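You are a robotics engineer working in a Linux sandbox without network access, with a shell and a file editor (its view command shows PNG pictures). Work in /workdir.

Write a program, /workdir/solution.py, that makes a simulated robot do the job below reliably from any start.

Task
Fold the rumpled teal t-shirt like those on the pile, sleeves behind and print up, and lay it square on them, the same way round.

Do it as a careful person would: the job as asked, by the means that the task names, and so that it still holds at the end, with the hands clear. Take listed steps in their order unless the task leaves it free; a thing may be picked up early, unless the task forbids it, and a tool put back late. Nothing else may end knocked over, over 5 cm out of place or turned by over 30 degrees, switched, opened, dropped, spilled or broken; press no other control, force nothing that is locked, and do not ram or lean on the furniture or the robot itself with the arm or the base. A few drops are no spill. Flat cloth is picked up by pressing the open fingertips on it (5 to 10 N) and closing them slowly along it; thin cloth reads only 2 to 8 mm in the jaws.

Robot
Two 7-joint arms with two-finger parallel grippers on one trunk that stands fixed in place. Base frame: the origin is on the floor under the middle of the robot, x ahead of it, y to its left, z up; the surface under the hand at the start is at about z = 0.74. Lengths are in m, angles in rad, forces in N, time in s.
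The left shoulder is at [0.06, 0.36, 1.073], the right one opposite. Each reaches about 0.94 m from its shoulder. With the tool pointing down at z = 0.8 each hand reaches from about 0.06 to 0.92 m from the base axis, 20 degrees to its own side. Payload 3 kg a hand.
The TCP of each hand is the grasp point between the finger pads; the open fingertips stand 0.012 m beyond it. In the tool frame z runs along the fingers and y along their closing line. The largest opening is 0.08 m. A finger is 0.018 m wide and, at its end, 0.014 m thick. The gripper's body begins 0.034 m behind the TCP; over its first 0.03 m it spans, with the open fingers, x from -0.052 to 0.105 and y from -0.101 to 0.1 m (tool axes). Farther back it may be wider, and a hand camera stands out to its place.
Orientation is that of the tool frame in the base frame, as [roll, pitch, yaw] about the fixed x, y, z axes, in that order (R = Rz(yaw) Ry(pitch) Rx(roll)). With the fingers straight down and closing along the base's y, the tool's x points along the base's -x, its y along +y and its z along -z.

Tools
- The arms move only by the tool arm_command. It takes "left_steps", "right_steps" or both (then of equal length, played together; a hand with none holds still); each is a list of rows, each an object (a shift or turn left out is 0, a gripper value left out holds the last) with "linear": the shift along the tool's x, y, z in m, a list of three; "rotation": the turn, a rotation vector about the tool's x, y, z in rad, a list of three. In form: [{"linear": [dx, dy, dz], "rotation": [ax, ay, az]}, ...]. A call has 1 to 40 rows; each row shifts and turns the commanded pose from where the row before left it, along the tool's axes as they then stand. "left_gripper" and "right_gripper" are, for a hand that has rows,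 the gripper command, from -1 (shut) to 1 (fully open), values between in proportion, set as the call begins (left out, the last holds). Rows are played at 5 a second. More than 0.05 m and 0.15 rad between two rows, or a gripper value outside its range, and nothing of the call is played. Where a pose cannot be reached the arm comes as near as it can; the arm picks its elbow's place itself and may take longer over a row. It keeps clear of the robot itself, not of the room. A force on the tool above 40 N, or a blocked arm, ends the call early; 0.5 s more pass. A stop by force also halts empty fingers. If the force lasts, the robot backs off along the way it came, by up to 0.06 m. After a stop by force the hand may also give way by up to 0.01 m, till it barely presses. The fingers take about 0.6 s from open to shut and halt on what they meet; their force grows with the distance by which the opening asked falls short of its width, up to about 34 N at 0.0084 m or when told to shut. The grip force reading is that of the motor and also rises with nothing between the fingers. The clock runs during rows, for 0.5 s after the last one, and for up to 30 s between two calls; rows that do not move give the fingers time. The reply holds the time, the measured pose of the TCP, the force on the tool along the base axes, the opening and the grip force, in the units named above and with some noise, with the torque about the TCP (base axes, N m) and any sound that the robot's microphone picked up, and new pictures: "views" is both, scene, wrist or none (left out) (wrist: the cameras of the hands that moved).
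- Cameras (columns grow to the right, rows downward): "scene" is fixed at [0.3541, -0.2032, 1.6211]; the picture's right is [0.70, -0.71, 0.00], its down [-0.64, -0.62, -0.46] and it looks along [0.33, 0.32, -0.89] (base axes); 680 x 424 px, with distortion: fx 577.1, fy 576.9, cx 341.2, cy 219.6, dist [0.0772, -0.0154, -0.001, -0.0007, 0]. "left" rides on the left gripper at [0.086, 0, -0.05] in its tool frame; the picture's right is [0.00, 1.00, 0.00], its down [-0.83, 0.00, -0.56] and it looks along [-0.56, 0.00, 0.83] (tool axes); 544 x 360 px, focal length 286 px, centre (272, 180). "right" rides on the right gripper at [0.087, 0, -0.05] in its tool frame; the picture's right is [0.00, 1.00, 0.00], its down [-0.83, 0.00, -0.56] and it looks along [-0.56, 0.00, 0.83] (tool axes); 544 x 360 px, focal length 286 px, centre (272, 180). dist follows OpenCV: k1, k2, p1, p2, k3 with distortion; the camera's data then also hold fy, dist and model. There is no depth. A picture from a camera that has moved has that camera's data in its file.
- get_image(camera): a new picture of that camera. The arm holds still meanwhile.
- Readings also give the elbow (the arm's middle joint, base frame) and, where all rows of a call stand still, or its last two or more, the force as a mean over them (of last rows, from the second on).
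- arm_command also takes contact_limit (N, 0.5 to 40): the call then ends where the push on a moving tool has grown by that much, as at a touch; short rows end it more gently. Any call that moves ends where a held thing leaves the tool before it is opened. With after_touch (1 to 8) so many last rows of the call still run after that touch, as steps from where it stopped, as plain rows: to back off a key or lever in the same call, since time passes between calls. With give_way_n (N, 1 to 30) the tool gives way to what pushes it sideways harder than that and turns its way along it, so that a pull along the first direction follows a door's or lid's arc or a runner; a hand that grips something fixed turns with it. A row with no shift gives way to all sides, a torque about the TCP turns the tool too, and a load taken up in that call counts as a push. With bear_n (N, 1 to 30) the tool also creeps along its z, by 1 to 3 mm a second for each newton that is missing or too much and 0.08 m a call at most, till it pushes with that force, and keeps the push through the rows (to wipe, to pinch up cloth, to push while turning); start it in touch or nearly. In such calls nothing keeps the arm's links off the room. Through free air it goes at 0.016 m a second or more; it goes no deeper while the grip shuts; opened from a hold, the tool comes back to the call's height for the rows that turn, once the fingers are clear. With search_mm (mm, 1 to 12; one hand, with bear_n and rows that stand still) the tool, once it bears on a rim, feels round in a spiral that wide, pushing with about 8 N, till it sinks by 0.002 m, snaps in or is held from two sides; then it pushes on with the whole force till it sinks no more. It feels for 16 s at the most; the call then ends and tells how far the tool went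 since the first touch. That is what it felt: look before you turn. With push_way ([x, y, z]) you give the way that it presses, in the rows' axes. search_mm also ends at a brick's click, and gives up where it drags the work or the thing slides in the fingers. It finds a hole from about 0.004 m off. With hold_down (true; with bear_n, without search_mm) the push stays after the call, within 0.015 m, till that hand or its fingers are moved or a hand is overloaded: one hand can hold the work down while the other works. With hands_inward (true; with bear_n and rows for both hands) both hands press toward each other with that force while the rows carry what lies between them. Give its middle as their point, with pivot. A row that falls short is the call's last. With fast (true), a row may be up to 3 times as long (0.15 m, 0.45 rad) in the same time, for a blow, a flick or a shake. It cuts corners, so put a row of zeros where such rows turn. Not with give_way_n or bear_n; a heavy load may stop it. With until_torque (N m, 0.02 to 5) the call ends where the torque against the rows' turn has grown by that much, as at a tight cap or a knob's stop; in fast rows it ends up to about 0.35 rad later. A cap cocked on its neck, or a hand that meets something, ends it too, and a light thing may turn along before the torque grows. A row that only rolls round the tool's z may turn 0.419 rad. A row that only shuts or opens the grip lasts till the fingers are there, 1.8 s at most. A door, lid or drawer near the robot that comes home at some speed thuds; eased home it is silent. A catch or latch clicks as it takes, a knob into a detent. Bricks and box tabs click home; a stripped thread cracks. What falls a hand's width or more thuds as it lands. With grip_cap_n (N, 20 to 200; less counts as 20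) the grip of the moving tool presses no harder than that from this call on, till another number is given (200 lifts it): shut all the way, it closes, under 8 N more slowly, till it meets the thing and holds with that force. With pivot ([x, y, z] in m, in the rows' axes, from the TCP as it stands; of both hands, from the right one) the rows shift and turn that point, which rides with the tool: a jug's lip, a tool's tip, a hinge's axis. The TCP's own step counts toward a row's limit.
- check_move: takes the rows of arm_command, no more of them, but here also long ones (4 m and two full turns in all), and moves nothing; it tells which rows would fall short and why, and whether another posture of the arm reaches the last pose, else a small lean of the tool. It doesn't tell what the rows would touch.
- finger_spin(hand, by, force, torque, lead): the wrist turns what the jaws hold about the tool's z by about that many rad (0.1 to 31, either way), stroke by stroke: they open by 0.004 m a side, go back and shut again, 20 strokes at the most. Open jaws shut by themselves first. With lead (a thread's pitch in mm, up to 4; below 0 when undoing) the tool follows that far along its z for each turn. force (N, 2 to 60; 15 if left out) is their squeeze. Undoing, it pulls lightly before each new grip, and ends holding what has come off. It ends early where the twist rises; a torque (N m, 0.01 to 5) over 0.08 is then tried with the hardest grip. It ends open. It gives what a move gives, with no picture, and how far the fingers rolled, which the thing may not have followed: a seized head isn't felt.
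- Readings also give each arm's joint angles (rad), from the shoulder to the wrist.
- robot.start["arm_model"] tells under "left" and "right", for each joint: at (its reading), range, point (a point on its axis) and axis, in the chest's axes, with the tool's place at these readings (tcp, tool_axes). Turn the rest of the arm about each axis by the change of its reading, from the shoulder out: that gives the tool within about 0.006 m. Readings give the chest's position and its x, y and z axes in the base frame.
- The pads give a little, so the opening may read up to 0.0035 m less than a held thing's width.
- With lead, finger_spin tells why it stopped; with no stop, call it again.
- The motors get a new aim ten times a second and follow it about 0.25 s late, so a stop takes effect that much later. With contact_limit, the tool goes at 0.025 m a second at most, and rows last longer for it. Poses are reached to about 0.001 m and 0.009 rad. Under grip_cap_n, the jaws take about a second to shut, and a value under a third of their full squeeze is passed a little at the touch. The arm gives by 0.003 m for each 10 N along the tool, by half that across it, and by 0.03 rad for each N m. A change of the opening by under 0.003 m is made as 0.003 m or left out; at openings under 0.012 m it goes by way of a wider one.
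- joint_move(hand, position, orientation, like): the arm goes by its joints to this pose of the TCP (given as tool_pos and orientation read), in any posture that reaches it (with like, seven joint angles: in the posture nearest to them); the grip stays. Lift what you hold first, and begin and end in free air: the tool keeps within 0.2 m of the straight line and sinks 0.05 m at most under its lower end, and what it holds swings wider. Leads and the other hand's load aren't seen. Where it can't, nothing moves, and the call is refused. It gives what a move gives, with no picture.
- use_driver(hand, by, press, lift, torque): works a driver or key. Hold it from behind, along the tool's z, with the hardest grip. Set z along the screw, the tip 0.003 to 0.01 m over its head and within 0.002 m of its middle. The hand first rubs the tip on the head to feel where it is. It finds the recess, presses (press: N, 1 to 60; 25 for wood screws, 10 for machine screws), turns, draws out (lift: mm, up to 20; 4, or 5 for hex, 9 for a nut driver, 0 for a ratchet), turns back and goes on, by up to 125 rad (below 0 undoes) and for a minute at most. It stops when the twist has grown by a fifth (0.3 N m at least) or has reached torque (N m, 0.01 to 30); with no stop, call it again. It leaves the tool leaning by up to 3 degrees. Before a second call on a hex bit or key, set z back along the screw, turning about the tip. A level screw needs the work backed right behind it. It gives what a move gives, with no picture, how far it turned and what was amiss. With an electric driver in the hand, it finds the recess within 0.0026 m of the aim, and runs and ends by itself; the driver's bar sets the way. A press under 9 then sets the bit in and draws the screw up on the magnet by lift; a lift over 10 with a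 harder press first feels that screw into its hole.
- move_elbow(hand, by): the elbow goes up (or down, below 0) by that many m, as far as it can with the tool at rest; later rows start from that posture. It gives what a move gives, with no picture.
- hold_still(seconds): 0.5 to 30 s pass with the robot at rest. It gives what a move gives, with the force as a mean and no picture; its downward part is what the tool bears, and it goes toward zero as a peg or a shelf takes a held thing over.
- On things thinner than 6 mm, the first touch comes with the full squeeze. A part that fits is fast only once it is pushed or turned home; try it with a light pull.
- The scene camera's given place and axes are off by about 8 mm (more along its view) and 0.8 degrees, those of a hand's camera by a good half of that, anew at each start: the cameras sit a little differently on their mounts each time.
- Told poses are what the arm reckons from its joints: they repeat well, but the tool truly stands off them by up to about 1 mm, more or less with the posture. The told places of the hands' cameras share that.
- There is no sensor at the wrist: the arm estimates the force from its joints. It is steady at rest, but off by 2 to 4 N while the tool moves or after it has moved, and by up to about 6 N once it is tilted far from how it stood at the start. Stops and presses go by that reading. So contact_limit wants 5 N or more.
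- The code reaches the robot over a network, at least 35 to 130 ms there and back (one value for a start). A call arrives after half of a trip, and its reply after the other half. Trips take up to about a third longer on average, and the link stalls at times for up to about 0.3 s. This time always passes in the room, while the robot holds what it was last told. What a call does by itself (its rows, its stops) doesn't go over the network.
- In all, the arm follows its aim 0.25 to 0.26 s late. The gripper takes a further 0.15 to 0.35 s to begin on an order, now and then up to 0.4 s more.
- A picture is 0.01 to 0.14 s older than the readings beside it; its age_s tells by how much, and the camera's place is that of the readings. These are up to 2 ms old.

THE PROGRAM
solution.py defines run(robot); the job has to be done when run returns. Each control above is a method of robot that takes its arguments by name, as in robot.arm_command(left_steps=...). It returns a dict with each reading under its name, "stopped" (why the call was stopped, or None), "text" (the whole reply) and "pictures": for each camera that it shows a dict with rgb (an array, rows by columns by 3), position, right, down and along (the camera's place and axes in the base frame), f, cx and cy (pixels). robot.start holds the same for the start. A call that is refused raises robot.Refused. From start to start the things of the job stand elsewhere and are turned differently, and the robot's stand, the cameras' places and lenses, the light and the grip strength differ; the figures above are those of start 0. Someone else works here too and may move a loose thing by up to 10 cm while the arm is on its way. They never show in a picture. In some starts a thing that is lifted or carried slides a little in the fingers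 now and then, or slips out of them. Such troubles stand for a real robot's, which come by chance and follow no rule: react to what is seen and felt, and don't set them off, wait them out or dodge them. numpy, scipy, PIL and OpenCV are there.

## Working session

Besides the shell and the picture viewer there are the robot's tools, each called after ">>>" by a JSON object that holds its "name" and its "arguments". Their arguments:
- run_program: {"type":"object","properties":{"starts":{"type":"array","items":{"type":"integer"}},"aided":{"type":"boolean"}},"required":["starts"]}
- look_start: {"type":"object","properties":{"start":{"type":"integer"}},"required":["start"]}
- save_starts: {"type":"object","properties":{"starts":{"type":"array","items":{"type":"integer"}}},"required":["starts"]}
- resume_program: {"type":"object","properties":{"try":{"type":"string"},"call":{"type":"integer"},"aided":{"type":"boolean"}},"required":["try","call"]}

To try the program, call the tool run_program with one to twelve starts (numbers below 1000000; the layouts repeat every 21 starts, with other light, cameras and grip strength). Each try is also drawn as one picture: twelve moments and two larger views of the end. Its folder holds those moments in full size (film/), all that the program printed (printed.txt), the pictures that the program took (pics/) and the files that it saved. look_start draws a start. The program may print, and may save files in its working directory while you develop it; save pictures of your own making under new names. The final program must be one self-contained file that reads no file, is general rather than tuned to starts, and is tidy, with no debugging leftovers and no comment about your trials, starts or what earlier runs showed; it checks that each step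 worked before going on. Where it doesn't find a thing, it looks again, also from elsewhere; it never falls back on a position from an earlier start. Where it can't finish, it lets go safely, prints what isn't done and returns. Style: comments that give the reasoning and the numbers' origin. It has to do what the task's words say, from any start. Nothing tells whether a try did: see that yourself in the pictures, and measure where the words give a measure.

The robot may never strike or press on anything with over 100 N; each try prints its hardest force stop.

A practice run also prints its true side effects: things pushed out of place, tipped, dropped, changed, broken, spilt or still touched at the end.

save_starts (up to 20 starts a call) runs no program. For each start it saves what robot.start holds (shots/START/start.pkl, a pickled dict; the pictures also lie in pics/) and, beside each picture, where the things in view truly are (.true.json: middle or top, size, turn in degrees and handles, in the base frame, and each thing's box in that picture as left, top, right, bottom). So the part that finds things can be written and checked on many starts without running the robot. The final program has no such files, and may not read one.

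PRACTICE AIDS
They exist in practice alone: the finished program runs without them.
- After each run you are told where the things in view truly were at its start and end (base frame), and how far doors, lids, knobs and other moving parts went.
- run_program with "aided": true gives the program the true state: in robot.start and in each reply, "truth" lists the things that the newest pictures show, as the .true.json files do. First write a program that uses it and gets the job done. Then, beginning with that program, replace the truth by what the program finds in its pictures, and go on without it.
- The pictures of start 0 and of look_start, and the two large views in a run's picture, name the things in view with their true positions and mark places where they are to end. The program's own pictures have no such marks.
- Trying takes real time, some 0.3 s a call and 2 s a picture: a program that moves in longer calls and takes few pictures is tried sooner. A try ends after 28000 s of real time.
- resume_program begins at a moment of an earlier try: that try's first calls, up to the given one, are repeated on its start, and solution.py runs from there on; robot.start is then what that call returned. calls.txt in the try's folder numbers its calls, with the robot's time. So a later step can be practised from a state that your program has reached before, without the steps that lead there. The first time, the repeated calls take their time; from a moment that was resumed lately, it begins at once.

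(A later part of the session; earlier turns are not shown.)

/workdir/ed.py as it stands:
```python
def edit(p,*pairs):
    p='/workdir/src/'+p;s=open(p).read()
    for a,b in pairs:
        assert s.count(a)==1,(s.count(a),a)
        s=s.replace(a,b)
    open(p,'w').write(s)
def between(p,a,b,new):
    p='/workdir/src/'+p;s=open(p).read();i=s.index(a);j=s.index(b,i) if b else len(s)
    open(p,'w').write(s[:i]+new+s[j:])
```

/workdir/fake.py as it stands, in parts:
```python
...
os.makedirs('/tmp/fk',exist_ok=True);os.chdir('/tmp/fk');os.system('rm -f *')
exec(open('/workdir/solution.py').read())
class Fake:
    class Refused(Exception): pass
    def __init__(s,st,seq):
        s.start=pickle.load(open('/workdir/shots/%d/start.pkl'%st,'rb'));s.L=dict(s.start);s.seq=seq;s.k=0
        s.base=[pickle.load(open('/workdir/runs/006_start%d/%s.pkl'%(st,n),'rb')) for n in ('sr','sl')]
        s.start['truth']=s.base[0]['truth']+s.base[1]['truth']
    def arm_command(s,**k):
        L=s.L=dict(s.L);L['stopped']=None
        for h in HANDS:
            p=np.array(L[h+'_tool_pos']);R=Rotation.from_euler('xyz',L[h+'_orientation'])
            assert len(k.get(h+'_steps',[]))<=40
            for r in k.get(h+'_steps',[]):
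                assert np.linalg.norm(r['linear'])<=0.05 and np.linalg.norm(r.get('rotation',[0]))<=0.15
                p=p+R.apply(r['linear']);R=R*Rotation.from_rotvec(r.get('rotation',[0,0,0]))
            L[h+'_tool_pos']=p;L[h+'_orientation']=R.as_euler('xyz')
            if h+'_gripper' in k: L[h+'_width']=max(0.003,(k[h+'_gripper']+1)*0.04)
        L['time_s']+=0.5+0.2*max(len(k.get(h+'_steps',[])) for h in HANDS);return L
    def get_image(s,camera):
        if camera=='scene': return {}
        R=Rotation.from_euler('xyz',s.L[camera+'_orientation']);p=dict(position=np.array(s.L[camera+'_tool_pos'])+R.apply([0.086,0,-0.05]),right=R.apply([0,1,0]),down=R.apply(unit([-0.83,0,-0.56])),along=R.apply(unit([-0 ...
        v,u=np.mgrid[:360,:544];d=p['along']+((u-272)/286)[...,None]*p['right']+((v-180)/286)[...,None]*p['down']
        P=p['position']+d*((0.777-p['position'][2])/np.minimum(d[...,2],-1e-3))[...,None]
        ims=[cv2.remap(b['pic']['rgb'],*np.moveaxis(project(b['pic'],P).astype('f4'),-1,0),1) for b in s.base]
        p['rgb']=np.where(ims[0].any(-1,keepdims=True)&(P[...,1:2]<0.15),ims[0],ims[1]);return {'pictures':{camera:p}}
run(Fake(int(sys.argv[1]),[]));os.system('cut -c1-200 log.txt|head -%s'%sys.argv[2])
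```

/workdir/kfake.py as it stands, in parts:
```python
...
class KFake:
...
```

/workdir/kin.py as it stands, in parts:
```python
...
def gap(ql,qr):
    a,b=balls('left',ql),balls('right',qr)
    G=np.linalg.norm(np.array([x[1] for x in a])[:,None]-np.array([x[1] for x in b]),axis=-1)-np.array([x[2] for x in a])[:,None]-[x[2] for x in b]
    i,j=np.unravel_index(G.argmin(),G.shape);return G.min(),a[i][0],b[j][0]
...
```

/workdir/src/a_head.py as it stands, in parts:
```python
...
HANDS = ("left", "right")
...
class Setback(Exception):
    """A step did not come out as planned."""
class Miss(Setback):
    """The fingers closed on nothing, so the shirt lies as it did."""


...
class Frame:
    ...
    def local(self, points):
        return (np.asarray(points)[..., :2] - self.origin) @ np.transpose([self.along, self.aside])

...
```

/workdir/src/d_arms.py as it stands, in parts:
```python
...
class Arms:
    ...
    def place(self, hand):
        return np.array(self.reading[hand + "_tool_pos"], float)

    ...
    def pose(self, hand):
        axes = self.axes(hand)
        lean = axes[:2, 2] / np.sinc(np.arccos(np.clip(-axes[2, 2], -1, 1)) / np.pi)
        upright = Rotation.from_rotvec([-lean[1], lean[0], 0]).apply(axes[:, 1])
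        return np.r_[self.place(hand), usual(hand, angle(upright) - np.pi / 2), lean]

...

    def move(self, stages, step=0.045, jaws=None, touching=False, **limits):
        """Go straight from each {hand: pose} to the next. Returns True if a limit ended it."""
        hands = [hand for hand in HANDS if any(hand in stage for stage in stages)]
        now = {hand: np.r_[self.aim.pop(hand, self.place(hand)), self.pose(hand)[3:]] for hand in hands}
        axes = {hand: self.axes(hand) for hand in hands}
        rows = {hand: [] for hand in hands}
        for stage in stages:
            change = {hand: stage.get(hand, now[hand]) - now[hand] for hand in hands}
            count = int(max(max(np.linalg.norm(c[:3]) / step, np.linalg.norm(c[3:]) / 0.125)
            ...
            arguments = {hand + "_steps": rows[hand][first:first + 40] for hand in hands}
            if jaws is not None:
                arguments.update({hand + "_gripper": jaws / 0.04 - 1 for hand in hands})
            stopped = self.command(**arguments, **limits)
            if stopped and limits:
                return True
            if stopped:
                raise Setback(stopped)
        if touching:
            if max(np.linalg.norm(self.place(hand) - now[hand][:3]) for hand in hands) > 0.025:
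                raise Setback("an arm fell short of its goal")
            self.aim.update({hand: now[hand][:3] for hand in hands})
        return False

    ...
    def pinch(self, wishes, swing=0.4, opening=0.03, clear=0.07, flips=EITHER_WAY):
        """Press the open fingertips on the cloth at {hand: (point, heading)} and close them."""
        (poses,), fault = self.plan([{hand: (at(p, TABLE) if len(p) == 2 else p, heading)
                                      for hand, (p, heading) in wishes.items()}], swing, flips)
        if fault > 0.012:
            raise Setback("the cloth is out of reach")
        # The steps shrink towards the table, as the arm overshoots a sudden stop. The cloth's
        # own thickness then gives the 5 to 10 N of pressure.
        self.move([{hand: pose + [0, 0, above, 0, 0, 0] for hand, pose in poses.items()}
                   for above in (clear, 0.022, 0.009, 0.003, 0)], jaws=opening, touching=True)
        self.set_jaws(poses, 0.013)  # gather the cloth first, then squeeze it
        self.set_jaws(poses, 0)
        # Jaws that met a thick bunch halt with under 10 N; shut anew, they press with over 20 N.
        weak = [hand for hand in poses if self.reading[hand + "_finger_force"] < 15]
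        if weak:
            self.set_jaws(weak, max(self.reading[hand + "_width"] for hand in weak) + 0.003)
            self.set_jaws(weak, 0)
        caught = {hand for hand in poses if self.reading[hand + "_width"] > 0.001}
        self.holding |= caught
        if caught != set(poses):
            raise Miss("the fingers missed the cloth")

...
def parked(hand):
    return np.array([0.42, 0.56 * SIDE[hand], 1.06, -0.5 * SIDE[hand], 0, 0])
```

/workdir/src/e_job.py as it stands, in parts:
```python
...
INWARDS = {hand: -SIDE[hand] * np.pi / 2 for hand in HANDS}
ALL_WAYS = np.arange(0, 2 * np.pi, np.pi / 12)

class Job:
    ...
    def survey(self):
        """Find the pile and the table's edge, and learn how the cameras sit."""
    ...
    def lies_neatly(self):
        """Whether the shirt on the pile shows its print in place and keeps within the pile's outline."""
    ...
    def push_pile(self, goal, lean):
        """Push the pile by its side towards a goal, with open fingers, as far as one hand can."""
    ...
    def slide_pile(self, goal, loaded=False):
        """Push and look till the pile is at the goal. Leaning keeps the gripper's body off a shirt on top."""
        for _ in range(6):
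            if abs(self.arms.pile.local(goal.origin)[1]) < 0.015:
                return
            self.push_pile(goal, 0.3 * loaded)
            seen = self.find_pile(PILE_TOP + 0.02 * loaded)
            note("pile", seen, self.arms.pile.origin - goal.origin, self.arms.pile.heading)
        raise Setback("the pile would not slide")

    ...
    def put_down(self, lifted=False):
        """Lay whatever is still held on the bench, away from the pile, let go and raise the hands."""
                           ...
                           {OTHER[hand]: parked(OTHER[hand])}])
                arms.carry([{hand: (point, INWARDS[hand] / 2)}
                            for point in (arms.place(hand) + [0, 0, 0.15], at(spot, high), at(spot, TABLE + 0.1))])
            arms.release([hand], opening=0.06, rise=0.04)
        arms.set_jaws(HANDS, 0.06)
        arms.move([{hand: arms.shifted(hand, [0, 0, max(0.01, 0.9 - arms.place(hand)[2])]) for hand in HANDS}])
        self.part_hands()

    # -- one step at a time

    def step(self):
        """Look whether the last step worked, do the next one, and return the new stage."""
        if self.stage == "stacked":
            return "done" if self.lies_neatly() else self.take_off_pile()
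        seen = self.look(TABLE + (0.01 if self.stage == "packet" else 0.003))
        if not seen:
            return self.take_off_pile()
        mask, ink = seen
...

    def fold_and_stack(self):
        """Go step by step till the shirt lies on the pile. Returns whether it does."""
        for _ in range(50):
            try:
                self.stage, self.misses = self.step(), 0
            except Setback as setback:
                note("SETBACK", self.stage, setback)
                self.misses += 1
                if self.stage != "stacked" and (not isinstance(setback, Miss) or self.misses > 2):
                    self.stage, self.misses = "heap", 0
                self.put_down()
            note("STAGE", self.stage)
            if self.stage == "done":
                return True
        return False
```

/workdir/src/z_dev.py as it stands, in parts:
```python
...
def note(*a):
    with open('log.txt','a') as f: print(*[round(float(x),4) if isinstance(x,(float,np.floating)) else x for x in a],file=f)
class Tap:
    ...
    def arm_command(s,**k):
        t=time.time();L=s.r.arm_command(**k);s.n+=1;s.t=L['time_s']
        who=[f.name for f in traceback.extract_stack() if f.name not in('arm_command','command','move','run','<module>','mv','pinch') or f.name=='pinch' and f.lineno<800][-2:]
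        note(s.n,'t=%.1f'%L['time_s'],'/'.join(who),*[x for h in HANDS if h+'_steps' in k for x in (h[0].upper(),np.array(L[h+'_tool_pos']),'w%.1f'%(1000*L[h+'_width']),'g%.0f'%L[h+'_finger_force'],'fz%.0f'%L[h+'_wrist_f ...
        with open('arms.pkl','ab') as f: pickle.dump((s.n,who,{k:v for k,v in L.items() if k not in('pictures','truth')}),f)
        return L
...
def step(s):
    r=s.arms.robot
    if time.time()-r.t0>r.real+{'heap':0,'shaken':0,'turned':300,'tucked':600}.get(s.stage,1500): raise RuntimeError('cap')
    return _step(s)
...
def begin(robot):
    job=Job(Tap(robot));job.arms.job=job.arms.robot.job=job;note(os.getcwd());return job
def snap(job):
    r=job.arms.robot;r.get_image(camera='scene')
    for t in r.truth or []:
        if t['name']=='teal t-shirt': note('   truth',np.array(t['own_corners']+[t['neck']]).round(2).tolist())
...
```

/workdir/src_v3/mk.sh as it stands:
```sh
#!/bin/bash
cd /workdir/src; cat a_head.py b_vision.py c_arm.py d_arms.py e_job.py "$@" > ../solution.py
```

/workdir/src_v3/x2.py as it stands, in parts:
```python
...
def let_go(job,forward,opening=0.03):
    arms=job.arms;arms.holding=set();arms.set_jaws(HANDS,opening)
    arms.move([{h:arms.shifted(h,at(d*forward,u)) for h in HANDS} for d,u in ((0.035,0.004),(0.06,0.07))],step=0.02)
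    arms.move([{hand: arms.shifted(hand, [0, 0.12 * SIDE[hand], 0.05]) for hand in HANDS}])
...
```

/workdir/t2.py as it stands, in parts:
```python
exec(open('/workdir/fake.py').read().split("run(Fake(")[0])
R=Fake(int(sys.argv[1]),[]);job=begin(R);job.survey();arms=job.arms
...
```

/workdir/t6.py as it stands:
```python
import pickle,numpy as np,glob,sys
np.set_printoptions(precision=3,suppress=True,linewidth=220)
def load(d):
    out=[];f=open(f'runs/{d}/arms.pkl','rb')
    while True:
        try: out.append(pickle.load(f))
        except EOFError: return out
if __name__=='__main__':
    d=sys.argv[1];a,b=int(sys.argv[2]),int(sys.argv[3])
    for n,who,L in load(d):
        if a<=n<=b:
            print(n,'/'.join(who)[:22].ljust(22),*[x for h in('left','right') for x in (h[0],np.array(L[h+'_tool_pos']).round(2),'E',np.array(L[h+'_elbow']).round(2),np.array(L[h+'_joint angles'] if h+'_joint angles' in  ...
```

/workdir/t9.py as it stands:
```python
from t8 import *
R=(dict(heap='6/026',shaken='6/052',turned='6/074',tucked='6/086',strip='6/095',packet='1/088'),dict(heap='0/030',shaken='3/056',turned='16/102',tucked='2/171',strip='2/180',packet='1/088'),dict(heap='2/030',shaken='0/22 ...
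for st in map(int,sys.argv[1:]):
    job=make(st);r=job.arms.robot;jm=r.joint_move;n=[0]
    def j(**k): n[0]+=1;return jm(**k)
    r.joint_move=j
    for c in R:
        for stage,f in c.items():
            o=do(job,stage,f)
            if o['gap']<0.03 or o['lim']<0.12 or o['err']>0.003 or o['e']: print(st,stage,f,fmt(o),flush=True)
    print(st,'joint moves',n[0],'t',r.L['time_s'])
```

>>> {"name": "run_program", "arguments": {"starts": [0,1,5,6,13,16,17]}}

```text
start 0: the program ran to its end; ended at 322 s after 116 calls; force stops 0; side effects: none; picture: runs/020_start0/film.png
truly, at the start (base frame, m): teal t-shirt middle [0.685, -0.023, 0.768], its own corners (two of the hem, then the upper outer ends) [[0.62, -0.014, 0.742], [0.66, -0.096, 0.742], [0.694, -0.119, 0.741], [0.63, 0.053, 0.741]], the middle of its top edge [0.786, -0.03, 0.742], 20% lying open; folded teal t-shirt middle [0.669, -0.326, 0.771], turned -98.0 degrees; folded teal t-shirt middle [0.679, -0.33, 0.75], turned -100.0 degrees
truly, at the end (base frame, m): teal t-shirt middle [0.685, -0.023, 0.768], its own corners (two of the hem, then the upper outer ends) [[0.62, -0.014, 0.742], [0.66, -0.096, 0.742], [0.694, -0.119, 0.741], [0.63, 0.053, 0.741]], the middle of its top edge [0.786, -0.03, 0.742], 20% lying open; folded teal t-shirt middle [0.669, -0.326, 0.771], turned -98.0 degrees; folded teal t-shirt middle [0.679, -0.33, 0.75], turned -100.0 degrees

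start 1: the program ran to its end; ended at 301 s after 111 calls; force stops 0; side effects: none; picture: runs/020_start1/film.png
truly, at the start (base frame, m): teal t-shirt middle [0.66, -0.145, 0.768], its own corners (two of the hem, then the upper outer ends) [[0.599, -0.121, 0.742], [0.619, -0.211, 0.742], [0.649, -0.239, 0.743], [0.624, -0.059, 0.741]], the middle of its top edge [0.757, -0.175, 0.742], 20% lying open; folded teal t-shirt middle [0.561, -0.347, 0.771], turned -80.0 degrees; folded teal t-shirt middle [0.572, -0.335, 0.75], turned -83.0 degrees
truly, at the end (base frame, m): teal t-shirt middle [0.66, -0.145, 0.768], its own corners (two of the hem, then the upper outer ends) [[0.599, -0.121, 0.742], [0.619, -0.211, 0.742], [0.649, -0.239, 0.743], [0.624, -0.059, 0.741]], the middle of its top edge [0.757, -0.175, 0.742], 20% lying open; folded teal t-shirt middle [0.561, -0.347, 0.771], turned -80.0 degrees; folded teal t-shirt middle [0.572, -0.335, 0.75], turned -83.0 degrees

start 5: the program ran to its end; ended at 313 s after 117 calls; force stops 0; side effects: none; picture: runs/020_start5/film.png
truly, at the start (base frame, m): teal t-shirt middle [0.633, 0.028, 0.768], its own corners (two of the hem, then the upper outer ends) [[0.582, 0.07, 0.742], [0.573, -0.021, 0.742], [0.59, -0.059, 0.741], [0.626, 0.121, 0.741]], the middle of its top edge [0.716, -0.031, 0.742], 20% lying open; folded teal t-shirt middle [0.678, -0.285, 0.771], turned -98.0 degrees; folded teal t-shirt middle [0.688, -0.289, 0.75], turned -100.0 degrees
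truly, at the end (base frame, m): teal t-shirt middle [0.675, -0.123, 0.76], its own corners (two of the hem, then the upper outer ends) [[0.616, -0.109, 0.742], [0.576, -0.175, 0.742], [0.795, -0.206, 0.741], [0.706, -0.07, 0.741]], the middle of its top edge [0.83, -0.101, 0.745], 30% lying open; folded teal t-shirt middle [0.678, -0.285, 0.771], turned -98.0 degrees; folded teal t-shirt middle [0.688, -0.289, 0.75], turned -100.0 degrees

start 6: the program ran to its end; ended at 314 s after 118 calls; force stops 0; side effects: none; picture: runs/020_start6/film.png
truly, at the start (base frame, m): teal t-shirt middle [0.517, 0.002, 0.768], its own corners (two of the hem, then the upper outer ends) [[0.458, 0.031, 0.742], [0.47, -0.06, 0.742], [0.495, -0.092, 0.741], [0.489, 0.091, 0.741]], the middle of its top edge [0.611, -0.037, 0.742], 21% lying open; folded teal t-shirt middle [0.516, -0.425, 0.771], turned -108.0 degrees; folded teal t-shirt middle [0.525, -0.424, 0.75], turned -110.0 degrees
truly, at the end (base frame, m): teal t-shirt middle [0.517, 0.002, 0.768], its own corners (two of the hem, then the upper outer ends) [[0.458, 0.031, 0.742], [0.47, -0.06, 0.742], [0.495, -0.092, 0.741], [0.489, 0.091, 0.741]], the middle of its top edge [0.611, -0.037, 0.742], 21% lying open; folded teal t-shirt middle [0.516, -0.425, 0.771], turned -108.0 degrees; folded teal t-shirt middle [0.525, -0.424, 0.75], turned -110.0 degrees

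start 13: the program ran to its end; ended at 301 s after 111 calls; force stops 0; side effects: none; picture: runs/020_start13/film.png
truly, at the start (base frame, m): teal t-shirt middle [0.421, 0.004, 0.768], its own corners (two of the hem, then the upper outer ends) [[0.365, 0.038, 0.742], [0.369, -0.053, 0.742], [0.391, -0.088, 0.741], [0.401, 0.095, 0.741]], the middle of its top edge [0.511, -0.043, 0.742], 20% lying open; folded teal t-shirt middle [0.466, -0.256, 0.771], turned -62.0 degrees; folded teal t-shirt middle [0.472, -0.251, 0.75], turned -65.0 degrees
truly, at the end (base frame, m): teal t-shirt middle [0.421, 0.004, 0.768], its own corners (two of the hem, then the upper outer ends) [[0.365, 0.038, 0.742], [0.369, -0.053, 0.742], [0.391, -0.088, 0.741], [0.401, 0.095, 0.741]], the middle of its top edge [0.511, -0.043, 0.742], 20% lying open; folded teal t-shirt middle [0.466, -0.256, 0.771], turned -62.0 degrees; folded teal t-shirt middle [0.472, -0.251, 0.75], turned -65.0 degrees

start 16: the program ran to its end; ended at 320 s after 117 calls; force stops 0; side effects: none; picture: runs/020_start16/film.png
truly, at the start (base frame, m): teal t-shirt middle [0.699, -0.096, 0.768], its own corners (two of the hem, then the upper outer ends) [[0.634, -0.085, 0.742], [0.673, -0.169, 0.742], [0.706, -0.192, 0.741], [0.645, -0.019, 0.741]], the middle of its top edge [0.8, -0.105, 0.742], 21% lying open; folded teal t-shirt middle [0.71, -0.412, 0.771], turned -92.0 degrees; folded teal t-shirt middle [0.72, -0.411, 0.75], turned -95.0 degrees
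truly, at the end (base frame, m): teal t-shirt middle [0.688, -0.095, 0.767], its own corners (two of the hem, then the upper outer ends) [[0.634, -0.085, 0.742], [0.672, -0.172, 0.747], [0.703, -0.191, 0.741], [0.645, -0.019, 0.741]], the middle of its top edge [0.8, -0.105, 0.742], 21% lying open; folded teal t-shirt middle [0.71, -0.412, 0.771], turned -92.0 degrees; folded teal t-shirt middle [0.72, -0.411, 0.75], turned -95.0 degrees

start 17: the program ran to its end; ended at 318 s after 116 calls; force stops 0; side effects: none; picture: runs/020_start17/film.png
truly, at the start (base frame, m): teal t-shirt middle [0.57, -0.16, 0.768], its own corners (two of the hem, then the upper outer ends) [[0.505, -0.151, 0.742], [0.545, -0.233, 0.742], [0.579, -0.256, 0.741], [0.515, -0.084, 0.741]], the middle of its top edge [0.672, -0.167, 0.742], 21% lying open; folded teal t-shirt middle [0.595, -0.428, 0.771], turned -74.0 degrees; folded teal t-shirt middle [0.605, -0.416, 0.75], turned -77.0 degrees
truly, at the end (base frame, m): teal t-shirt middle [0.57, -0.16, 0.768], its own corners (two of the hem, then the upper outer ends) [[0.505, -0.151, 0.742], [0.545, -0.233, 0.742], [0.579, -0.256, 0.741], [0.515, -0.084, 0.741]], the middle of its top edge [0.672, -0.167, 0.742], 21% lying open; folded teal t-shirt middle [0.595, -0.428, 0.771], turned -74.0 degrees; folded teal t-shirt middle [0.605, -0.416, 0.75], turned -77.0 degrees
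```

```bash
cd /workdir; for s in 0 1 5 6 13 16 17; do echo "== $s"; grep -E "SHORT|SETBACK|Error|near the|short|REFUSED" runs/020_start$s/log.txt | cut -c1-230; done; grep -B1 joint_move runs/020_start16/log.txt | cut -c1-200; python - <<'E'
from kin import *
from t6 import load
for d in sorted(glob.glob('runs/020_*')):
    o=sorted((round(gap(*[L[h+'_joint angles'] for h in('left','right')])[0],3),n,who[-1]) for n,who,L in load(d[5:]));print(d,o[:1],o[3:4],o[6:7])
E
```

```text
== 0
== 1
== 5
== 6
== 13
== 16
== 17
24 t=71.6 step/look L [0.584 0.109 1.254] w79.9 g0 fz1 R [ 0.658 -0.511  1.139] w79.9 g0 fz-2  r3
25 t=73.0 joint_move left [0.45 0.3  0.   1.11 0.   1.97 0.51] [0.354 0.337 0.065 1.103 0.099 1.976 0.442] [-0. -0.  0.] None
--
38 t=101.3 step/look L [0.587 0.11  1.254] w79.9 g0 fz1 R [ 0.656 -0.512  1.139] w79.5 g0 fz-0  r4
39 t=102.7 joint_move right [-0.25  0.3   0.    1.31  0.    1.73 -0.32] [-0.209  0.398 -0.021  1.309 -0.059  1.726 -0.236] [-0.     0.    -0.001] None
--
53 t=133.5 step/look L [0.585 0.112 1.255] w79.9 g0 fz-1 R [ 0.655 -0.512  1.141] w79.9 g0 fz-2  r4
54 t=134.9 joint_move left [0.44 0.3  0.   1.12 0.   1.96 0.5 ] [0.347 0.335 0.059 1.107 0.113 1.974 0.433] [-0.    -0.001 -0.   ] None
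--
62 t=160.7 fold_in_half/pinch_end L [0.659 0.046 0.963] w79.5 g0 fz-0 R [ 0.532 -0.234  0.964] w79.9 g0 fz-3  r6
63 t=161.9 joint_move left [-0.22  0.65  1.12  1.65 -0.56  1.04 -2.39] [-0.234  0.702  0.899  1.63  -0.604  1.11  -2.274] [-0. -0.  0.] None
64 t=163.6 joint_move right [ 0.61  0.12 -0.56  2.4   0.28  0.76  0.22] [ 0.086 -0.026  0.175  2.402  0.009  0.761  0.215] [0. 0. 0.] None
--
72 t=185.7 step/look L [0.587 0.111 1.254] w79.5 g0 fz-0 R [ 0.656 -0.511  1.141] w79.9 g0 fz-1  r6
73 t=187.5 joint_move left [0.44 0.3  0.   1.09 0.   1.98 0.56] [0.325 0.351 0.098 1.086 0.091 1.983 0.443] [ 0. -0. -0.] None
--
79 t=214.9 stack/pinch_end L [0.659 0.251 0.963] w79.5 g0 fz2 R [ 0.529 -0.033  0.964] w79.9 g0 fz-0  r5
80 t=217.7 joint_move left [-0.52  0.65  1.12  1.95 -0.56  0.9  -2.98] [-0.688  0.492  0.953  1.932 -0.482  0.972 -2.602] [0. 0. 0.] None
81 t=219.7 joint_move right [ 0.96  0.12 -0.56  2.1   0.28  0.84  0.62] [ 1.023  0.218 -0.426  2.101  0.117  0.85   0.478] [ 0. -0.  0.] None
--
91 t=249.7 step/look L [0.586 0.111 1.254] w79.9 g0 fz-1 R [ 0.654 -0.252  1.139] w79.5 g0 fz-1  r3
92 t=251.7 joint_move left [0.44 0.3  0.   1.09 0.   1.99 0.6 ] [0.326 0.346 0.094 1.091 0.096 1.979 0.442] [0. 0. 0.] None
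93 t=253.4 joint_move right [0.18 0.3  0.   1.36 0.   1.74 0.04] [ 0.255  0.368 -0.113  1.354  0.077  1.723  0.141] [ 0.001  0.    -0.   ] None
--
94 t=259.2 fold_in_half/pinch_end L [0.685 0.05  0.963] w79.9 g0 fz-0 R [ 0.536 -0.223  0.963] w79.5 g0 fz-2  r5
95 t=260.8 joint_move left [-0.24  0.65  1.12  1.54 -0.56  1.06 -2.41] [-0.192  0.757  0.862  1.518 -0.614  1.154 -2.236] [0.    0.001 0.   ] None
96 t=262.1 joint_move right [ 0.63  0.12 -0.56  2.39  0.28  0.76  0.17] [ 0.33  -0.007 -0.049  2.384 -0.002  0.756  0.175] [0. 0. 0.] None
--
104 t=283.6 step/look L [0.588 0.109 1.253] w79.9 g0 fz-0 R [ 0.653 -0.253  1.14 ] w79.9 g0 fz-1  r5
105 t=285.4 joint_move left [0.44 0.3  0.   1.08 0.   1.99 0.6 ] [0.326 0.356 0.096 1.079 0.093 1.984 0.452] [0.001 0.    0.001] None
--
106 t=291.2 stack/pinch_end L [0.659 0.252 0.963] w79.9 g0 fz0 R [ 0.528 -0.032  0.964] w79.9 g0 fz-1  r5
107 t=293.2 joint_move left [-0.52  0.65  1.12  1.96 -0.56  0.89 -2.84] [-0.71   0.503  0.981  1.936 -0.51   0.979 -2.574] [-0. -0.  0.] None
108 t=295.2 joint_move right [ 0.96  0.12 -0.56  2.1   0.28  0.84  0.62] [ 1.023  0.222 -0.428  2.1    0.124  0.85   0.476] [ 0. -0. -0.] None
runs/020_start0 [(np.float64(0.044), 115, 'brush_off')] [(np.float64(0.049), 98, 'set_jaws')] [(np.float64(0.051), 81, 'pinch')]
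runs/020_start1 [(np.float64(0.046), 64, 'pinch')] [(np.float64(0.048), 96, 'brush_off')] [(np.float64(0.049), 77, 'set_jaws')]
runs/020_start13 [(np.float64(0.04), 96, 'brush_off')] [(np.float64(0.045), 67, 'set_jaws')] [(np.float64(0.049), 105, 'set_jaws')]
runs/020_start16 [(np.float64(0.026), 97, 'pinch')] [(np.float64(0.041), 65, 'pinch')] [(np.float64(0.042), 67, 'set_jaws')]
runs/020_start17 [(np.float64(0.046), 101, 'brush_off')] [(np.float64(0.047), 67, 'set_jaws')] [(np.float64(0.05), 83, 'set_jaws')]
runs/020_start5 [(np.float64(0.039), 85, 'carry')] [(np.float64(0.046), 70, 'brush_off')] [(np.float64(0.047), 99, 'set_jaws')]
runs/020_start6 [(np.float64(0.046), 103, 'brush_off')] [(np.float64(0.049), 66, 'pinch')] [(np.float64(0.05), 110, 'pinch')]
```

```bash
cd /workdir; python - <<'E'
from ed import *
edit('d_arms.py',('raise Setback("the cloth is out of reach")','raise Miss("the cloth is out of reach")'),
('''        self.move([{hand: pose + [0, 0, above, 0, 0, 0] for hand, pose in poses.items()}
                   for above in (clear, 0.022, 0.009, 0.003, 0)], jaws=opening, touching=True)
''','''        self.move([{hand: pose + [0, 0, above, 0, 0, 0] for hand, pose in poses.items()}
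                   for above in (clear, 0.022, 0.009, 0.003, 0)], jaws=opening)
        if max(np.linalg.norm(self.place(hand) - pose[:3]) for hand, pose in poses.items()) > 0.025:
            raise Miss("a hand did not get to the cloth")
        self.aim.update({hand: pose[:3] for hand, pose in poses.items()})
'''),
('''        if touching:
            if max(np.linalg.norm(self.place(hand) - now[hand][:3]) for hand in hands) > 0.025:
                raise Setback("an arm fell short of its goal")
            self.aim.update({hand: now[hand][:3] for hand in hands})
''',''),("jaws=None, touching=False, **limits","jaws=None, **limits"))
edit('a_head.py',('"""The fingers closed on nothing, so the shirt lies as it did."""','"""The fingers got hold of nothing, so the shirt lies as it did."""'))
between('e_job.py','    def fold_and_stack(self):',None,'''    def fold_and_stack(self):
        """Go step by step till the shirt lies on the pile, or there is no hope of it."""
        setbacks = 0
        while self.stage != "done":
            if setbacks >= 8 or self.arms.reading["time_s"] > TIME_ALLOWED and self.stage == "heap":
                raise Setback("the shirt could not be folded and laid on the pile")
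            try:
                self.stage, self.misses, setbacks = self.step(), 0, 0
            except Setback as setback:
                note("SETBACK", self.stage, setback)
                print(f"Trying again, as {setback}.")
                self.misses, setbacks = self.misses + 1, setbacks + 1
                if self.stage != "stacked" and (not isinstance(setback, Miss) or self.misses > 2):
                    self.stage, self.misses = "heap", 0
                self.let_go()
            note("STAGE", self.stage)

    def restore_pile(self):
        """Push the pile back if it had to be moved, and see that the shirt has ridden along."""
        if self.home and self.slide_pile(self.home, loaded=True) and self.stage == "done" and not self.lies_neatly():
            raise Setback("the shirt has shifted on the pile")

    def withdraw(self):
        self.arms.move([{hand: parked(hand) for hand in HANDS}], jaws=0.08)


def run(robot):
    job = Job(robot)
    for part in (job.survey_and_fold, job.restore_pile, job.withdraw):
        try:
            part()
        except (Setback, robot.Refused) as reason:
            print(f"Not done: {reason}.")
            job.let_go()
''')
edit('e_job.py',('''    def fold_and_stack(self):
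        """Go step by step till the shirt lies on the pile, or there is no hope of it."""
''','''    def survey_and_fold(self):
        """Go step by step till the shirt lies on the pile, or there is no hope of it."""
        self.survey()
        note("edge", self.arms.edge, self.bench, self.home.origin, self.home.heading)
'''),
('''    # -- one step at a time
''','''    def let_go(self):
        """Put down what is held; if that fails too, just open the jaws and rise."""
        for _ in range(2):
            with contextlib.suppress(Setback, self.arms.robot.Refused):
                return self.put_down()
            self.arms.holding.clear()

    # -- one step at a time
'''),
("ALL_WAYS =","TIME_ALLOWED = 1500          # s: five times what the job takes when nothing goes wrong\nALL_WAYS ="),
('''        """Push and look till the pile is at the goal. Leaning keeps the gripper's body off a shirt on top."""
        for _ in range(6):
            if abs(self.arms.pile.local(goal.origin)[1]) < 0.015:
                return
''','''        """Push and look till the pile is at the goal. Returns the number of pushes."""
        for pushes in range(6):
            if abs(self.arms.pile.local(goal.origin)[1]) < 0.015:
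                return pushes
'''),("self.push_pile(goal, 0.3 * loaded)\n","self.push_pile(goal, 0.3 * loaded)  # leaning keeps the gripper's body off a shirt on top\n"))
E
cat > src/x6.py <<'E'
_run=run
def run(robot):
    global Job
    job=begin(robot);job.arms.robot.real=5400;J=Job;Job=lambda r:job
    try:
        _run(job.arms.robot);snap(job);note('FINISHED',job.stage)
    except Exception:
        note(traceback.format_exc())
E
sed -n '/def survey_and_fold/,$p' src/e_job.py | head -20; grep -n "def step(s)" -A4 src/z_dev.py
```

```text
    def survey_and_fold(self):
        """Go step by step till the shirt lies on the pile, or there is no hope of it."""
        self.survey()
        note("edge", self.arms.edge, self.bench, self.home.origin, self.home.heading)
        setbacks = 0
        while self.stage != "done":
            if setbacks >= 8 or self.arms.reading["time_s"] > TIME_ALLOWED and self.stage == "heap":
                raise Setback("the shirt could not be folded and laid on the pile")
            try:
                self.stage, self.misses, setbacks = self.step(), 0, 0
            except Setback as setback:
                note("SETBACK", self.stage, setback)
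                print(f"Trying again, as {setback}.")
                self.misses, setbacks = self.misses + 1, setbacks + 1
                if self.stage != "stacked" and (not isinstance(setback, Miss) or self.misses > 2):
                    self.stage, self.misses = "heap", 0
                self.let_go()
            note("STAGE", self.stage)

    def restore_pile(self):
37:def step(s):
38-    r=s.arms.robot
39-    if time.time()-r.t0>r.real+{'heap':0,'shaken':0,'turned':300,'tucked':600}.get(s.stage,1500): raise RuntimeError('cap')
40-    return _step(s)
41-Job.step=step
```

```bash
cd /workdir; python - <<'E'
from ed import *
edit('e_job.py',('self.arms.reading["time_s"] > TIME_ALLOWED and self.stage == "heap":','self.arms.reading["time_s"] > TIME_ALLOWED and self.stage in ("heap", "shaken"):'))
E
export OMP_NUM_THREADS=1 OPENBLAS_NUM_THREADS=1; python t9.py 2; cd src; ./mk.sh z_dev.py x6.py; cd ..; python -m pyflakes solution.py 2>&1 | head; cat > t11.py <<'E'
import sys,os
os.makedirs('/tmp/fk',exist_ok=True);os.chdir('/tmp/fk');os.system('rm -f *');sys.path.insert(0,'/workdir')
exec(open('/workdir/solution.py').read())
from kfake import KFake
src=open('/workdir/fake.py').read();exec(src[src.index('class Fake'):src.index('run(Fake')])
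class F(KFake):
    def __init__(s,st): KFake.__init__(s,st);s.base=Fake(st,[]).base
    get_image=Fake.get_image
    def arm_command(s,**k):
        L=KFake.arm_command(s,**k);L['time_s']+=8
        for h in HANDS: L[h+'_finger_force']=30
        return L
run(F(int(sys.argv[1])));os.system('grep -v "t=\|pose\|^span" log.txt | cut -c1-150 | tr "\n" "|" | cut -c1-2500')
E
ls runs | grep 006; python t11.py 2
```

```text
2 joint moves 24 t 449.69999999999936
python3.13: No module named pyflakes
006_start0
006_start1
006_start13
006_start14
006_start16
006_start2
006_start3
006_start4
006_start5
006_start6
006_start7
006_start8
/tmp/fk|cal left 4 [ 0.   0.  -0.  -0.   0.   0.  -0.   0.  -0.   0.  -0.   0.   0.   0.   0.2 -0.   0. ] [ 0.629 -0.359  0.777]|cal right 6 [ 0.  -0.   0.  -0.   0.  -0.  -0.  -0.  -0.   0.   0.   0.   0.  -0.   0.1  0.  -0.  -0.   0.2 -0.  -0. ] [ 0.63  -0.359  0.777]|edge 0.426 [0.461 0.14 ] [ 0.663 -0.363] -0.1382|STAGE shaken|fit shaken 1 0.0178 False 0.0314|STAGE shaken|fit shaken 1 0.0178 False 0.0314|STAGE shaken|fit shaken 1 0.0178 False 0.0314|STAGE shaken|fit shaken 1 0.0178 False 0.0314|STAGE shaken|fit shaken 1 0.0178 False 0.0314|STAGE shaken|fit shaken 1 0.0178 False 0.0314|STAGE shaken|fit shaken 1 0.0178 False 0.0314|STAGE shaken|fit shaken 1 0.0178 False 0.0314|STAGE shaken|FINISHED shaken|
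Not done: the shirt could not be folded and laid on the pile./workdir/t11.py:13: SyntaxWarning: invalid escape sequence '\|'
  run(F(int(sys.argv[1])));os.system('grep -v "t=\|pose\|^span" log.txt | cut -c1-150 | tr "\n" "|" | cut -c1-2500')
```

>>> {"name": "run_program", "arguments": {"starts": [21,22,23,24,25,26,27,28,29,30,34,37], "aided": true}}

```text
start 21: the program ran to its end; ended at 631 s after 260 calls; force stops 0; side effects: none; picture: runs/021_start21/film.png
truly, at the start (base frame, m): teal t-shirt middle [0.685, -0.023, 0.768], its own corners (two of the hem, then the upper outer ends) [[0.62, -0.014, 0.742], [0.66, -0.097, 0.742], [0.694, -0.119, 0.741], [0.63, 0.052, 0.741]], the middle of its top edge [0.786, -0.03, 0.742], 20% lying open; folded teal t-shirt middle [0.669, -0.326, 0.771], turned -98.0 degrees; folded teal t-shirt middle [0.679, -0.33, 0.75], turned -100.0 degrees
truly, at the end (base frame, m): teal t-shirt middle [0.519, 0.114, 0.747], its own corners (two of the hem, then the upper outer ends) [[0.633, 0.094, 0.75], [0.448, -0.113, 0.742], [0.69, 0.01, 0.742], [0.474, 0.347, 0.742]], the middle of its top edge [0.593, 0.244, 0.742], 53% lying open; folded teal t-shirt middle [0.669, -0.326, 0.771], turned -98.0 degrees; folded teal t-shirt middle [0.679, -0.33, 0.75], turned -100.0 degrees

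start 22: the program ran to its end; ended at 637 s after 259 calls; force stops 0; side effects: none; picture: runs/021_start22/film.png
truly, at the start (base frame, m): teal t-shirt middle [0.66, -0.144, 0.768], its own corners (two of the hem, then the upper outer ends) [[0.599, -0.121, 0.742], [0.619, -0.21, 0.742], [0.649, -0.238, 0.743], [0.624, -0.059, 0.741]], the middle of its top edge [0.757, -0.175, 0.742], 20% lying open; folded teal t-shirt middle [0.562, -0.347, 0.771], turned -80.0 degrees; folded teal t-shirt middle [0.573, -0.335, 0.75], turned -83.0 degrees
truly, at the end (base frame, m): teal t-shirt middle [0.539, 0.188, 0.746], its own corners (two of the hem, then the upper outer ends) [[0.614, -0.013, 0.742], [0.43, -0.038, 0.742], [0.527, 0.257, 0.749], [0.74, 0.29, 0.741]], the middle of its top edge [0.52, 0.366, 0.746], 76% lying open; folded teal t-shirt middle [0.566, -0.335, 0.75], turned -82.0 degrees; folded teal t-shirt middle [0.555, -0.347, 0.771], turned -80.0 degrees

start 23: the program ran to its end; ended at 553 s after 225 calls; force stops 0; side effects: none; picture: runs/021_start23/film.png
truly, at the start (base frame, m): teal t-shirt middle [0.665, -0.011, 0.768], its own corners (two of the hem, then the upper outer ends) [[0.6, -0.014, 0.742], [0.655, -0.088, 0.742], [0.692, -0.104, 0.741], [0.597, 0.053, 0.741]], the middle of its top edge [0.767, 0.001, 0.742], 20% lying open; folded teal t-shirt middle [0.662, -0.359, 0.771], turned -98.0 degrees; folded teal t-shirt middle [0.672, -0.363, 0.75], turned -101.0 degrees
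truly, at the end (base frame, m): teal t-shirt middle [0.633, -0.356, 0.795], its own corners (two of the hem, then the upper outer ends) [[0.744, -0.275, 0.779], [0.699, -0.426, 0.783], [0.696, -0.349, 0.795], [0.647, -0.382, 0.791]], the middle of its top edge [0.746, -0.376, 0.783], 30% lying open; folded teal t-shirt middle [0.642, -0.356, 0.771], turned -101.0 degrees; folded teal t-shirt middle [0.65, -0.366, 0.75], turned -101.0 degrees
Trying again, as the fingers missed the shirt's trailing end.

start 24: the program ran to its end; ended at 751 s after 320 calls; force stops 0; side effects: none; picture: runs/021_start24/film.png
truly, at the start (base frame, m): teal t-shirt middle [0.582, 0.087, 0.768], its own corners (two of the hem, then the upper outer ends) [[0.517, 0.097, 0.742], [0.556, 0.014, 0.742], [0.59, -0.009, 0.741], [0.528, 0.163, 0.741]], the middle of its top edge [0.683, 0.079, 0.742], 20% lying open; folded teal t-shirt middle [0.531, -0.257, 0.771], turned -95.0 degrees; folded teal t-shirt middle [0.541, -0.259, 0.75], turned -98.0 degrees
truly, at the end (base frame, m): teal t-shirt middle [0.541, 0.149, 0.75], its own corners (two of the hem, then the upper outer ends) [[0.519, -0.049, 0.744], [0.577, -0.059, 0.742], [0.64, 0.215, 0.741], [0.572, 0.263, 0.777]], the middle of its top edge [0.48, 0.317, 0.746], 62% lying open; folded teal t-shirt middle [0.531, -0.257, 0.771], turned -95.0 degrees; folded teal t-shirt middle [0.541, -0.259, 0.75], turned -98.0 degrees
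Trying again, as the cloth slipped from the right hand.
Trying again, as the fingers missed the cloth.

start 25: the program ran to its end; ended at 875 s after 347 calls; force stops 0; side effects: none; picture: runs/021_start25/film.png
truly, at the start (base frame, m): teal t-shirt middle [0.453, 0.389, 0.768], its own corners (two of the hem, then the upper outer ends) [[0.391, 0.409, 0.742], [0.416, 0.321, 0.742], [0.446, 0.292, 0.741], [0.412, 0.472, 0.741]], the middle of its top edge [0.552, 0.364, 0.742], 20% lying open; folded teal t-shirt middle [0.561, 0.026, 0.771], turned -76.0 degrees; folded teal t-shirt middle [0.572, 0.038, 0.75], turned -79.0 degrees
truly, at the end (base frame, m): teal t-shirt middle [0.519, 0.016, 0.794], its own corners (two of the hem, then the upper outer ends) [[0.603, 0.135, 0.789], [0.622, -0.068, 0.777], [0.55, 0.037, 0.799], [0.52, 0.0, 0.789]], the middle of its top edge [0.616, 0.06, 0.787], 29% lying open; wooden tray middle [0.535, -0.765, 0.751], turned -90.0 degrees

start 26: the program ran to its end; ended at 686 s after 291 calls; force stops 0; side effects: none; picture: runs/021_start26/film.png
truly, at the start (base frame, m): teal t-shirt middle [0.633, 0.028, 0.768], its own corners (two of the hem, then the upper outer ends) [[0.582, 0.07, 0.742], [0.573, -0.022, 0.742], [0.59, -0.059, 0.741], [0.626, 0.121, 0.741]], the middle of its top edge [0.716, -0.032, 0.742], 20% lying open; folded teal t-shirt middle [0.678, -0.285, 0.771], turned -98.0 degrees; folded teal t-shirt middle [0.688, -0.289, 0.75], turned -100.0 degrees
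truly, at the end (base frame, m): teal t-shirt middle [0.569, 0.199, 0.745], its own corners (two of the hem, then the upper outer ends) [[0.654, 0.141, 0.741], [0.608, 0.402, 0.746], [0.698, 0.344, 0.748], [0.467, -0.015, 0.681]], the middle of its top edge [0.644, 0.106, 0.754], 49% lying open; folded teal t-shirt middle [0.678, -0.285, 0.771], turned -97.0 degrees; folded teal t-shirt middle [0.688, -0.289, 0.75], turned -100.0 degrees
Trying again, as the fingers missed the shirt's trailing end.
Trying again, as the fingers missed the cloth.
Trying again, as the fingers missed the cloth.

start 27: the program ran to its end; ended at 339 s after 147 calls; force stops 0; side effects: none; picture: runs/021_start27/film.png
truly, at the start (base frame, m): teal t-shirt middle [0.517, 0.002, 0.768], its own corners (two of the hem, then the upper outer ends) [[0.458, 0.031, 0.742], [0.47, -0.06, 0.742], [0.495, -0.092, 0.741], [0.489, 0.091, 0.741]], the middle of its top edge [0.611, -0.037, 0.742], 21% lying open; folded teal t-shirt middle [0.516, -0.425, 0.771], turned -108.0 degrees; folded teal t-shirt middle [0.525, -0.424, 0.75], turned -110.0 degrees
truly, at the end (base frame, m): teal t-shirt middle [0.484, -0.416, 0.797], its own corners (two of the hem, then the upper outer ends) [[0.585, -0.367, 0.783], [0.549, -0.499, 0.784], [0.527, -0.413, 0.817], [0.495, -0.469, 0.794]], the middle of its top edge [0.592, -0.448, 0.783], 26% lying open; folded teal t-shirt middle [0.492, -0.419, 0.771], turned -109.0 degrees; folded teal t-shirt middle [0.5, -0.424, 0.75], turned -110.0 degrees

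start 28: the program ran to its end; ended at 725 s after 307 calls; force stops 0; side effects: crew pile was pushed out of place; picture: runs/021_start28/film.png
truly, at the start (base frame, m): teal t-shirt middle [0.584, -0.029, 0.768], its own corners (two of the hem, then the upper outer ends) [[0.534, 0.013, 0.742], [0.524, -0.078, 0.742], [0.54, -0.115, 0.741], [0.578, 0.064, 0.741]], the middle of its top edge [0.666, -0.089, 0.742], 21% lying open; folded teal t-shirt middle [0.634, -0.34, 0.771], turned -120.0 degrees; folded teal t-shirt middle [0.643, -0.337, 0.75], turned -122.0 degrees
truly, at the end (base frame, m): teal t-shirt middle [0.586, -0.295, 0.795], its own corners (two of the hem, then the upper outer ends) [[0.713, -0.282, 0.791], [0.621, -0.406, 0.794], [0.626, -0.284, 0.8], [0.573, -0.357, 0.791]], the middle of its top edge [0.68, -0.339, 0.784], 28% lying open; folded teal t-shirt middle [0.599, -0.288, 0.771], turned -119.0 degrees; folded teal t-shirt middle [0.606, -0.292, 0.75], turned -121.0 degrees
Trying again, as the fingers missed the cloth.

start 29: the program ran to its end; ended at 763 s after 327 calls; force stops 0; side effects: crew pile was pushed out of place; picture: runs/021_start29/film.png
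truly, at the start (base frame, m): teal t-shirt middle [0.571, 0.121, 0.768], its own corners (two of the hem, then the upper outer ends) [[0.506, 0.114, 0.742], [0.565, 0.044, 0.742], [0.604, 0.03, 0.741], [0.5, 0.181, 0.741]], the middle of its top edge [0.672, 0.139, 0.742], 20% lying open; folded teal t-shirt middle [0.589, -0.179, 0.771], turned -70.0 degrees; folded teal t-shirt middle [0.598, -0.17, 0.75], turned -73.0 degrees
truly, at the end (base frame, m): teal t-shirt middle [0.526, 0.167, 0.747], its own corners (two of the hem, then the upper outer ends) [[0.427, -0.043, 0.745], [0.603, -0.046, 0.742], [0.691, 0.23, 0.741], [0.539, 0.243, 0.755]], the middle of its top edge [0.489, 0.355, 0.742], 71% lying open; folded teal t-shirt middle [0.596, -0.251, 0.771], turned -71.0 degrees; folded teal t-shirt middle [0.605, -0.242, 0.75], turned -73.0 degrees

start 30: the program ran to its end; ended at 681 s after 282 calls; force stops 0; side effects: none; picture: runs/021_start30/film.png
truly, at the start (base frame, m): teal t-shirt middle [0.644, -0.048, 0.768], its own corners (two of the hem, then the upper outer ends) [[0.588, -0.014, 0.742], [0.594, -0.106, 0.742], [0.617, -0.14, 0.741], [0.622, 0.043, 0.741]], the middle of its top edge [0.736, -0.093, 0.742], 21% lying open; folded teal t-shirt middle [0.677, -0.333, 0.771], turned -85.0 degrees; folded teal t-shirt middle [0.689, -0.326, 0.75], turned -88.0 degrees
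truly, at the end (base frame, m): teal t-shirt middle [0.517, 0.17, 0.748], its own corners (two of the hem, then the upper outer ends) [[0.447, 0.26, 0.75], [0.411, 0.363, 0.755], [0.724, 0.297, 0.748], [0.422, -0.086, 0.748]], the middle of its top edge [0.647, 0.051, 0.742], 71% lying open; folded teal t-shirt middle [0.677, -0.333, 0.771], turned -85.0 degrees; folded teal t-shirt middle [0.689, -0.326, 0.75], turned -88.0 degrees
Trying again, as the cloth is out of reach.
Trying again, as the cloth is out of reach.
Trying again, as the cloth is out of reach.
Trying again, as the fingers missed the cloth.

start 34: the program ran to its end; ended at 643 s after 262 calls; force stops 0; side effects: none; picture: runs/021_start34/film.png
truly, at the start (base frame, m): teal t-shirt middle [0.421, 0.004, 0.768], its own corners (two of the hem, then the upper outer ends) [[0.365, 0.038, 0.742], [0.369, -0.053, 0.742], [0.391, -0.088, 0.741], [0.401, 0.095, 0.741]], the middle of its top edge [0.511, -0.043, 0.742], 20% lying open; folded teal t-shirt middle [0.466, -0.256, 0.771], turned -62.0 degrees; folded teal t-shirt middle [0.472, -0.251, 0.75], turned -65.0 degrees
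truly, at the end (base frame, m): teal t-shirt middle [0.519, 0.166, 0.75], its own corners (two of the hem, then the upper outer ends) [[0.461, 0.023, 0.742], [0.467, 0.058, 0.742], [0.442, 0.391, 0.741], [0.723, 0.079, 0.747]], the middle of its top edge [0.582, 0.294, 0.743], 64% lying open; folded teal t-shirt middle [0.466, -0.256, 0.771], turned -62.0 degrees; folded teal t-shirt middle [0.472, -0.251, 0.75], turned -65.0 degrees

start 37: the program ran to its end; ended at 772 s after 319 calls; force stops 0; side effects: crew pile was pushed out of place; picture: runs/021_start37/film.png
truly, at the start (base frame, m): teal t-shirt middle [0.699, -0.096, 0.768], its own corners (two of the hem, then the upper outer ends) [[0.634, -0.086, 0.742], [0.673, -0.169, 0.742], [0.706, -0.192, 0.741], [0.645, -0.019, 0.741]], the middle of its top edge [0.8, -0.105, 0.742], 21% lying open; folded teal t-shirt middle [0.709, -0.413, 0.771], turned -92.0 degrees; folded teal t-shirt middle [0.719, -0.412, 0.75], turned -95.0 degrees
truly, at the end (base frame, m): teal t-shirt middle [0.649, 0.2, 0.774], its own corners (two of the hem, then the upper outer ends) [[0.64, 0.18, 0.741], [0.657, 0.241, 0.748], [0.688, 0.272, 0.765], [0.685, 0.244, 0.741]], the middle of its top edge [0.673, 0.291, 0.751], 17% lying open; folded teal t-shirt middle [0.699, -0.15, 0.771], turned -88.0 degrees; folded teal t-shirt middle [0.711, -0.152, 0.75], turned -89.0 degrees
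Trying again, as the fingers missed the shirt's trailing end.
Trying again, as the fingers missed the cloth.
Trying again, as the cloth slipped from the right hand.
Trying again, as the fingers missed the cloth.
```

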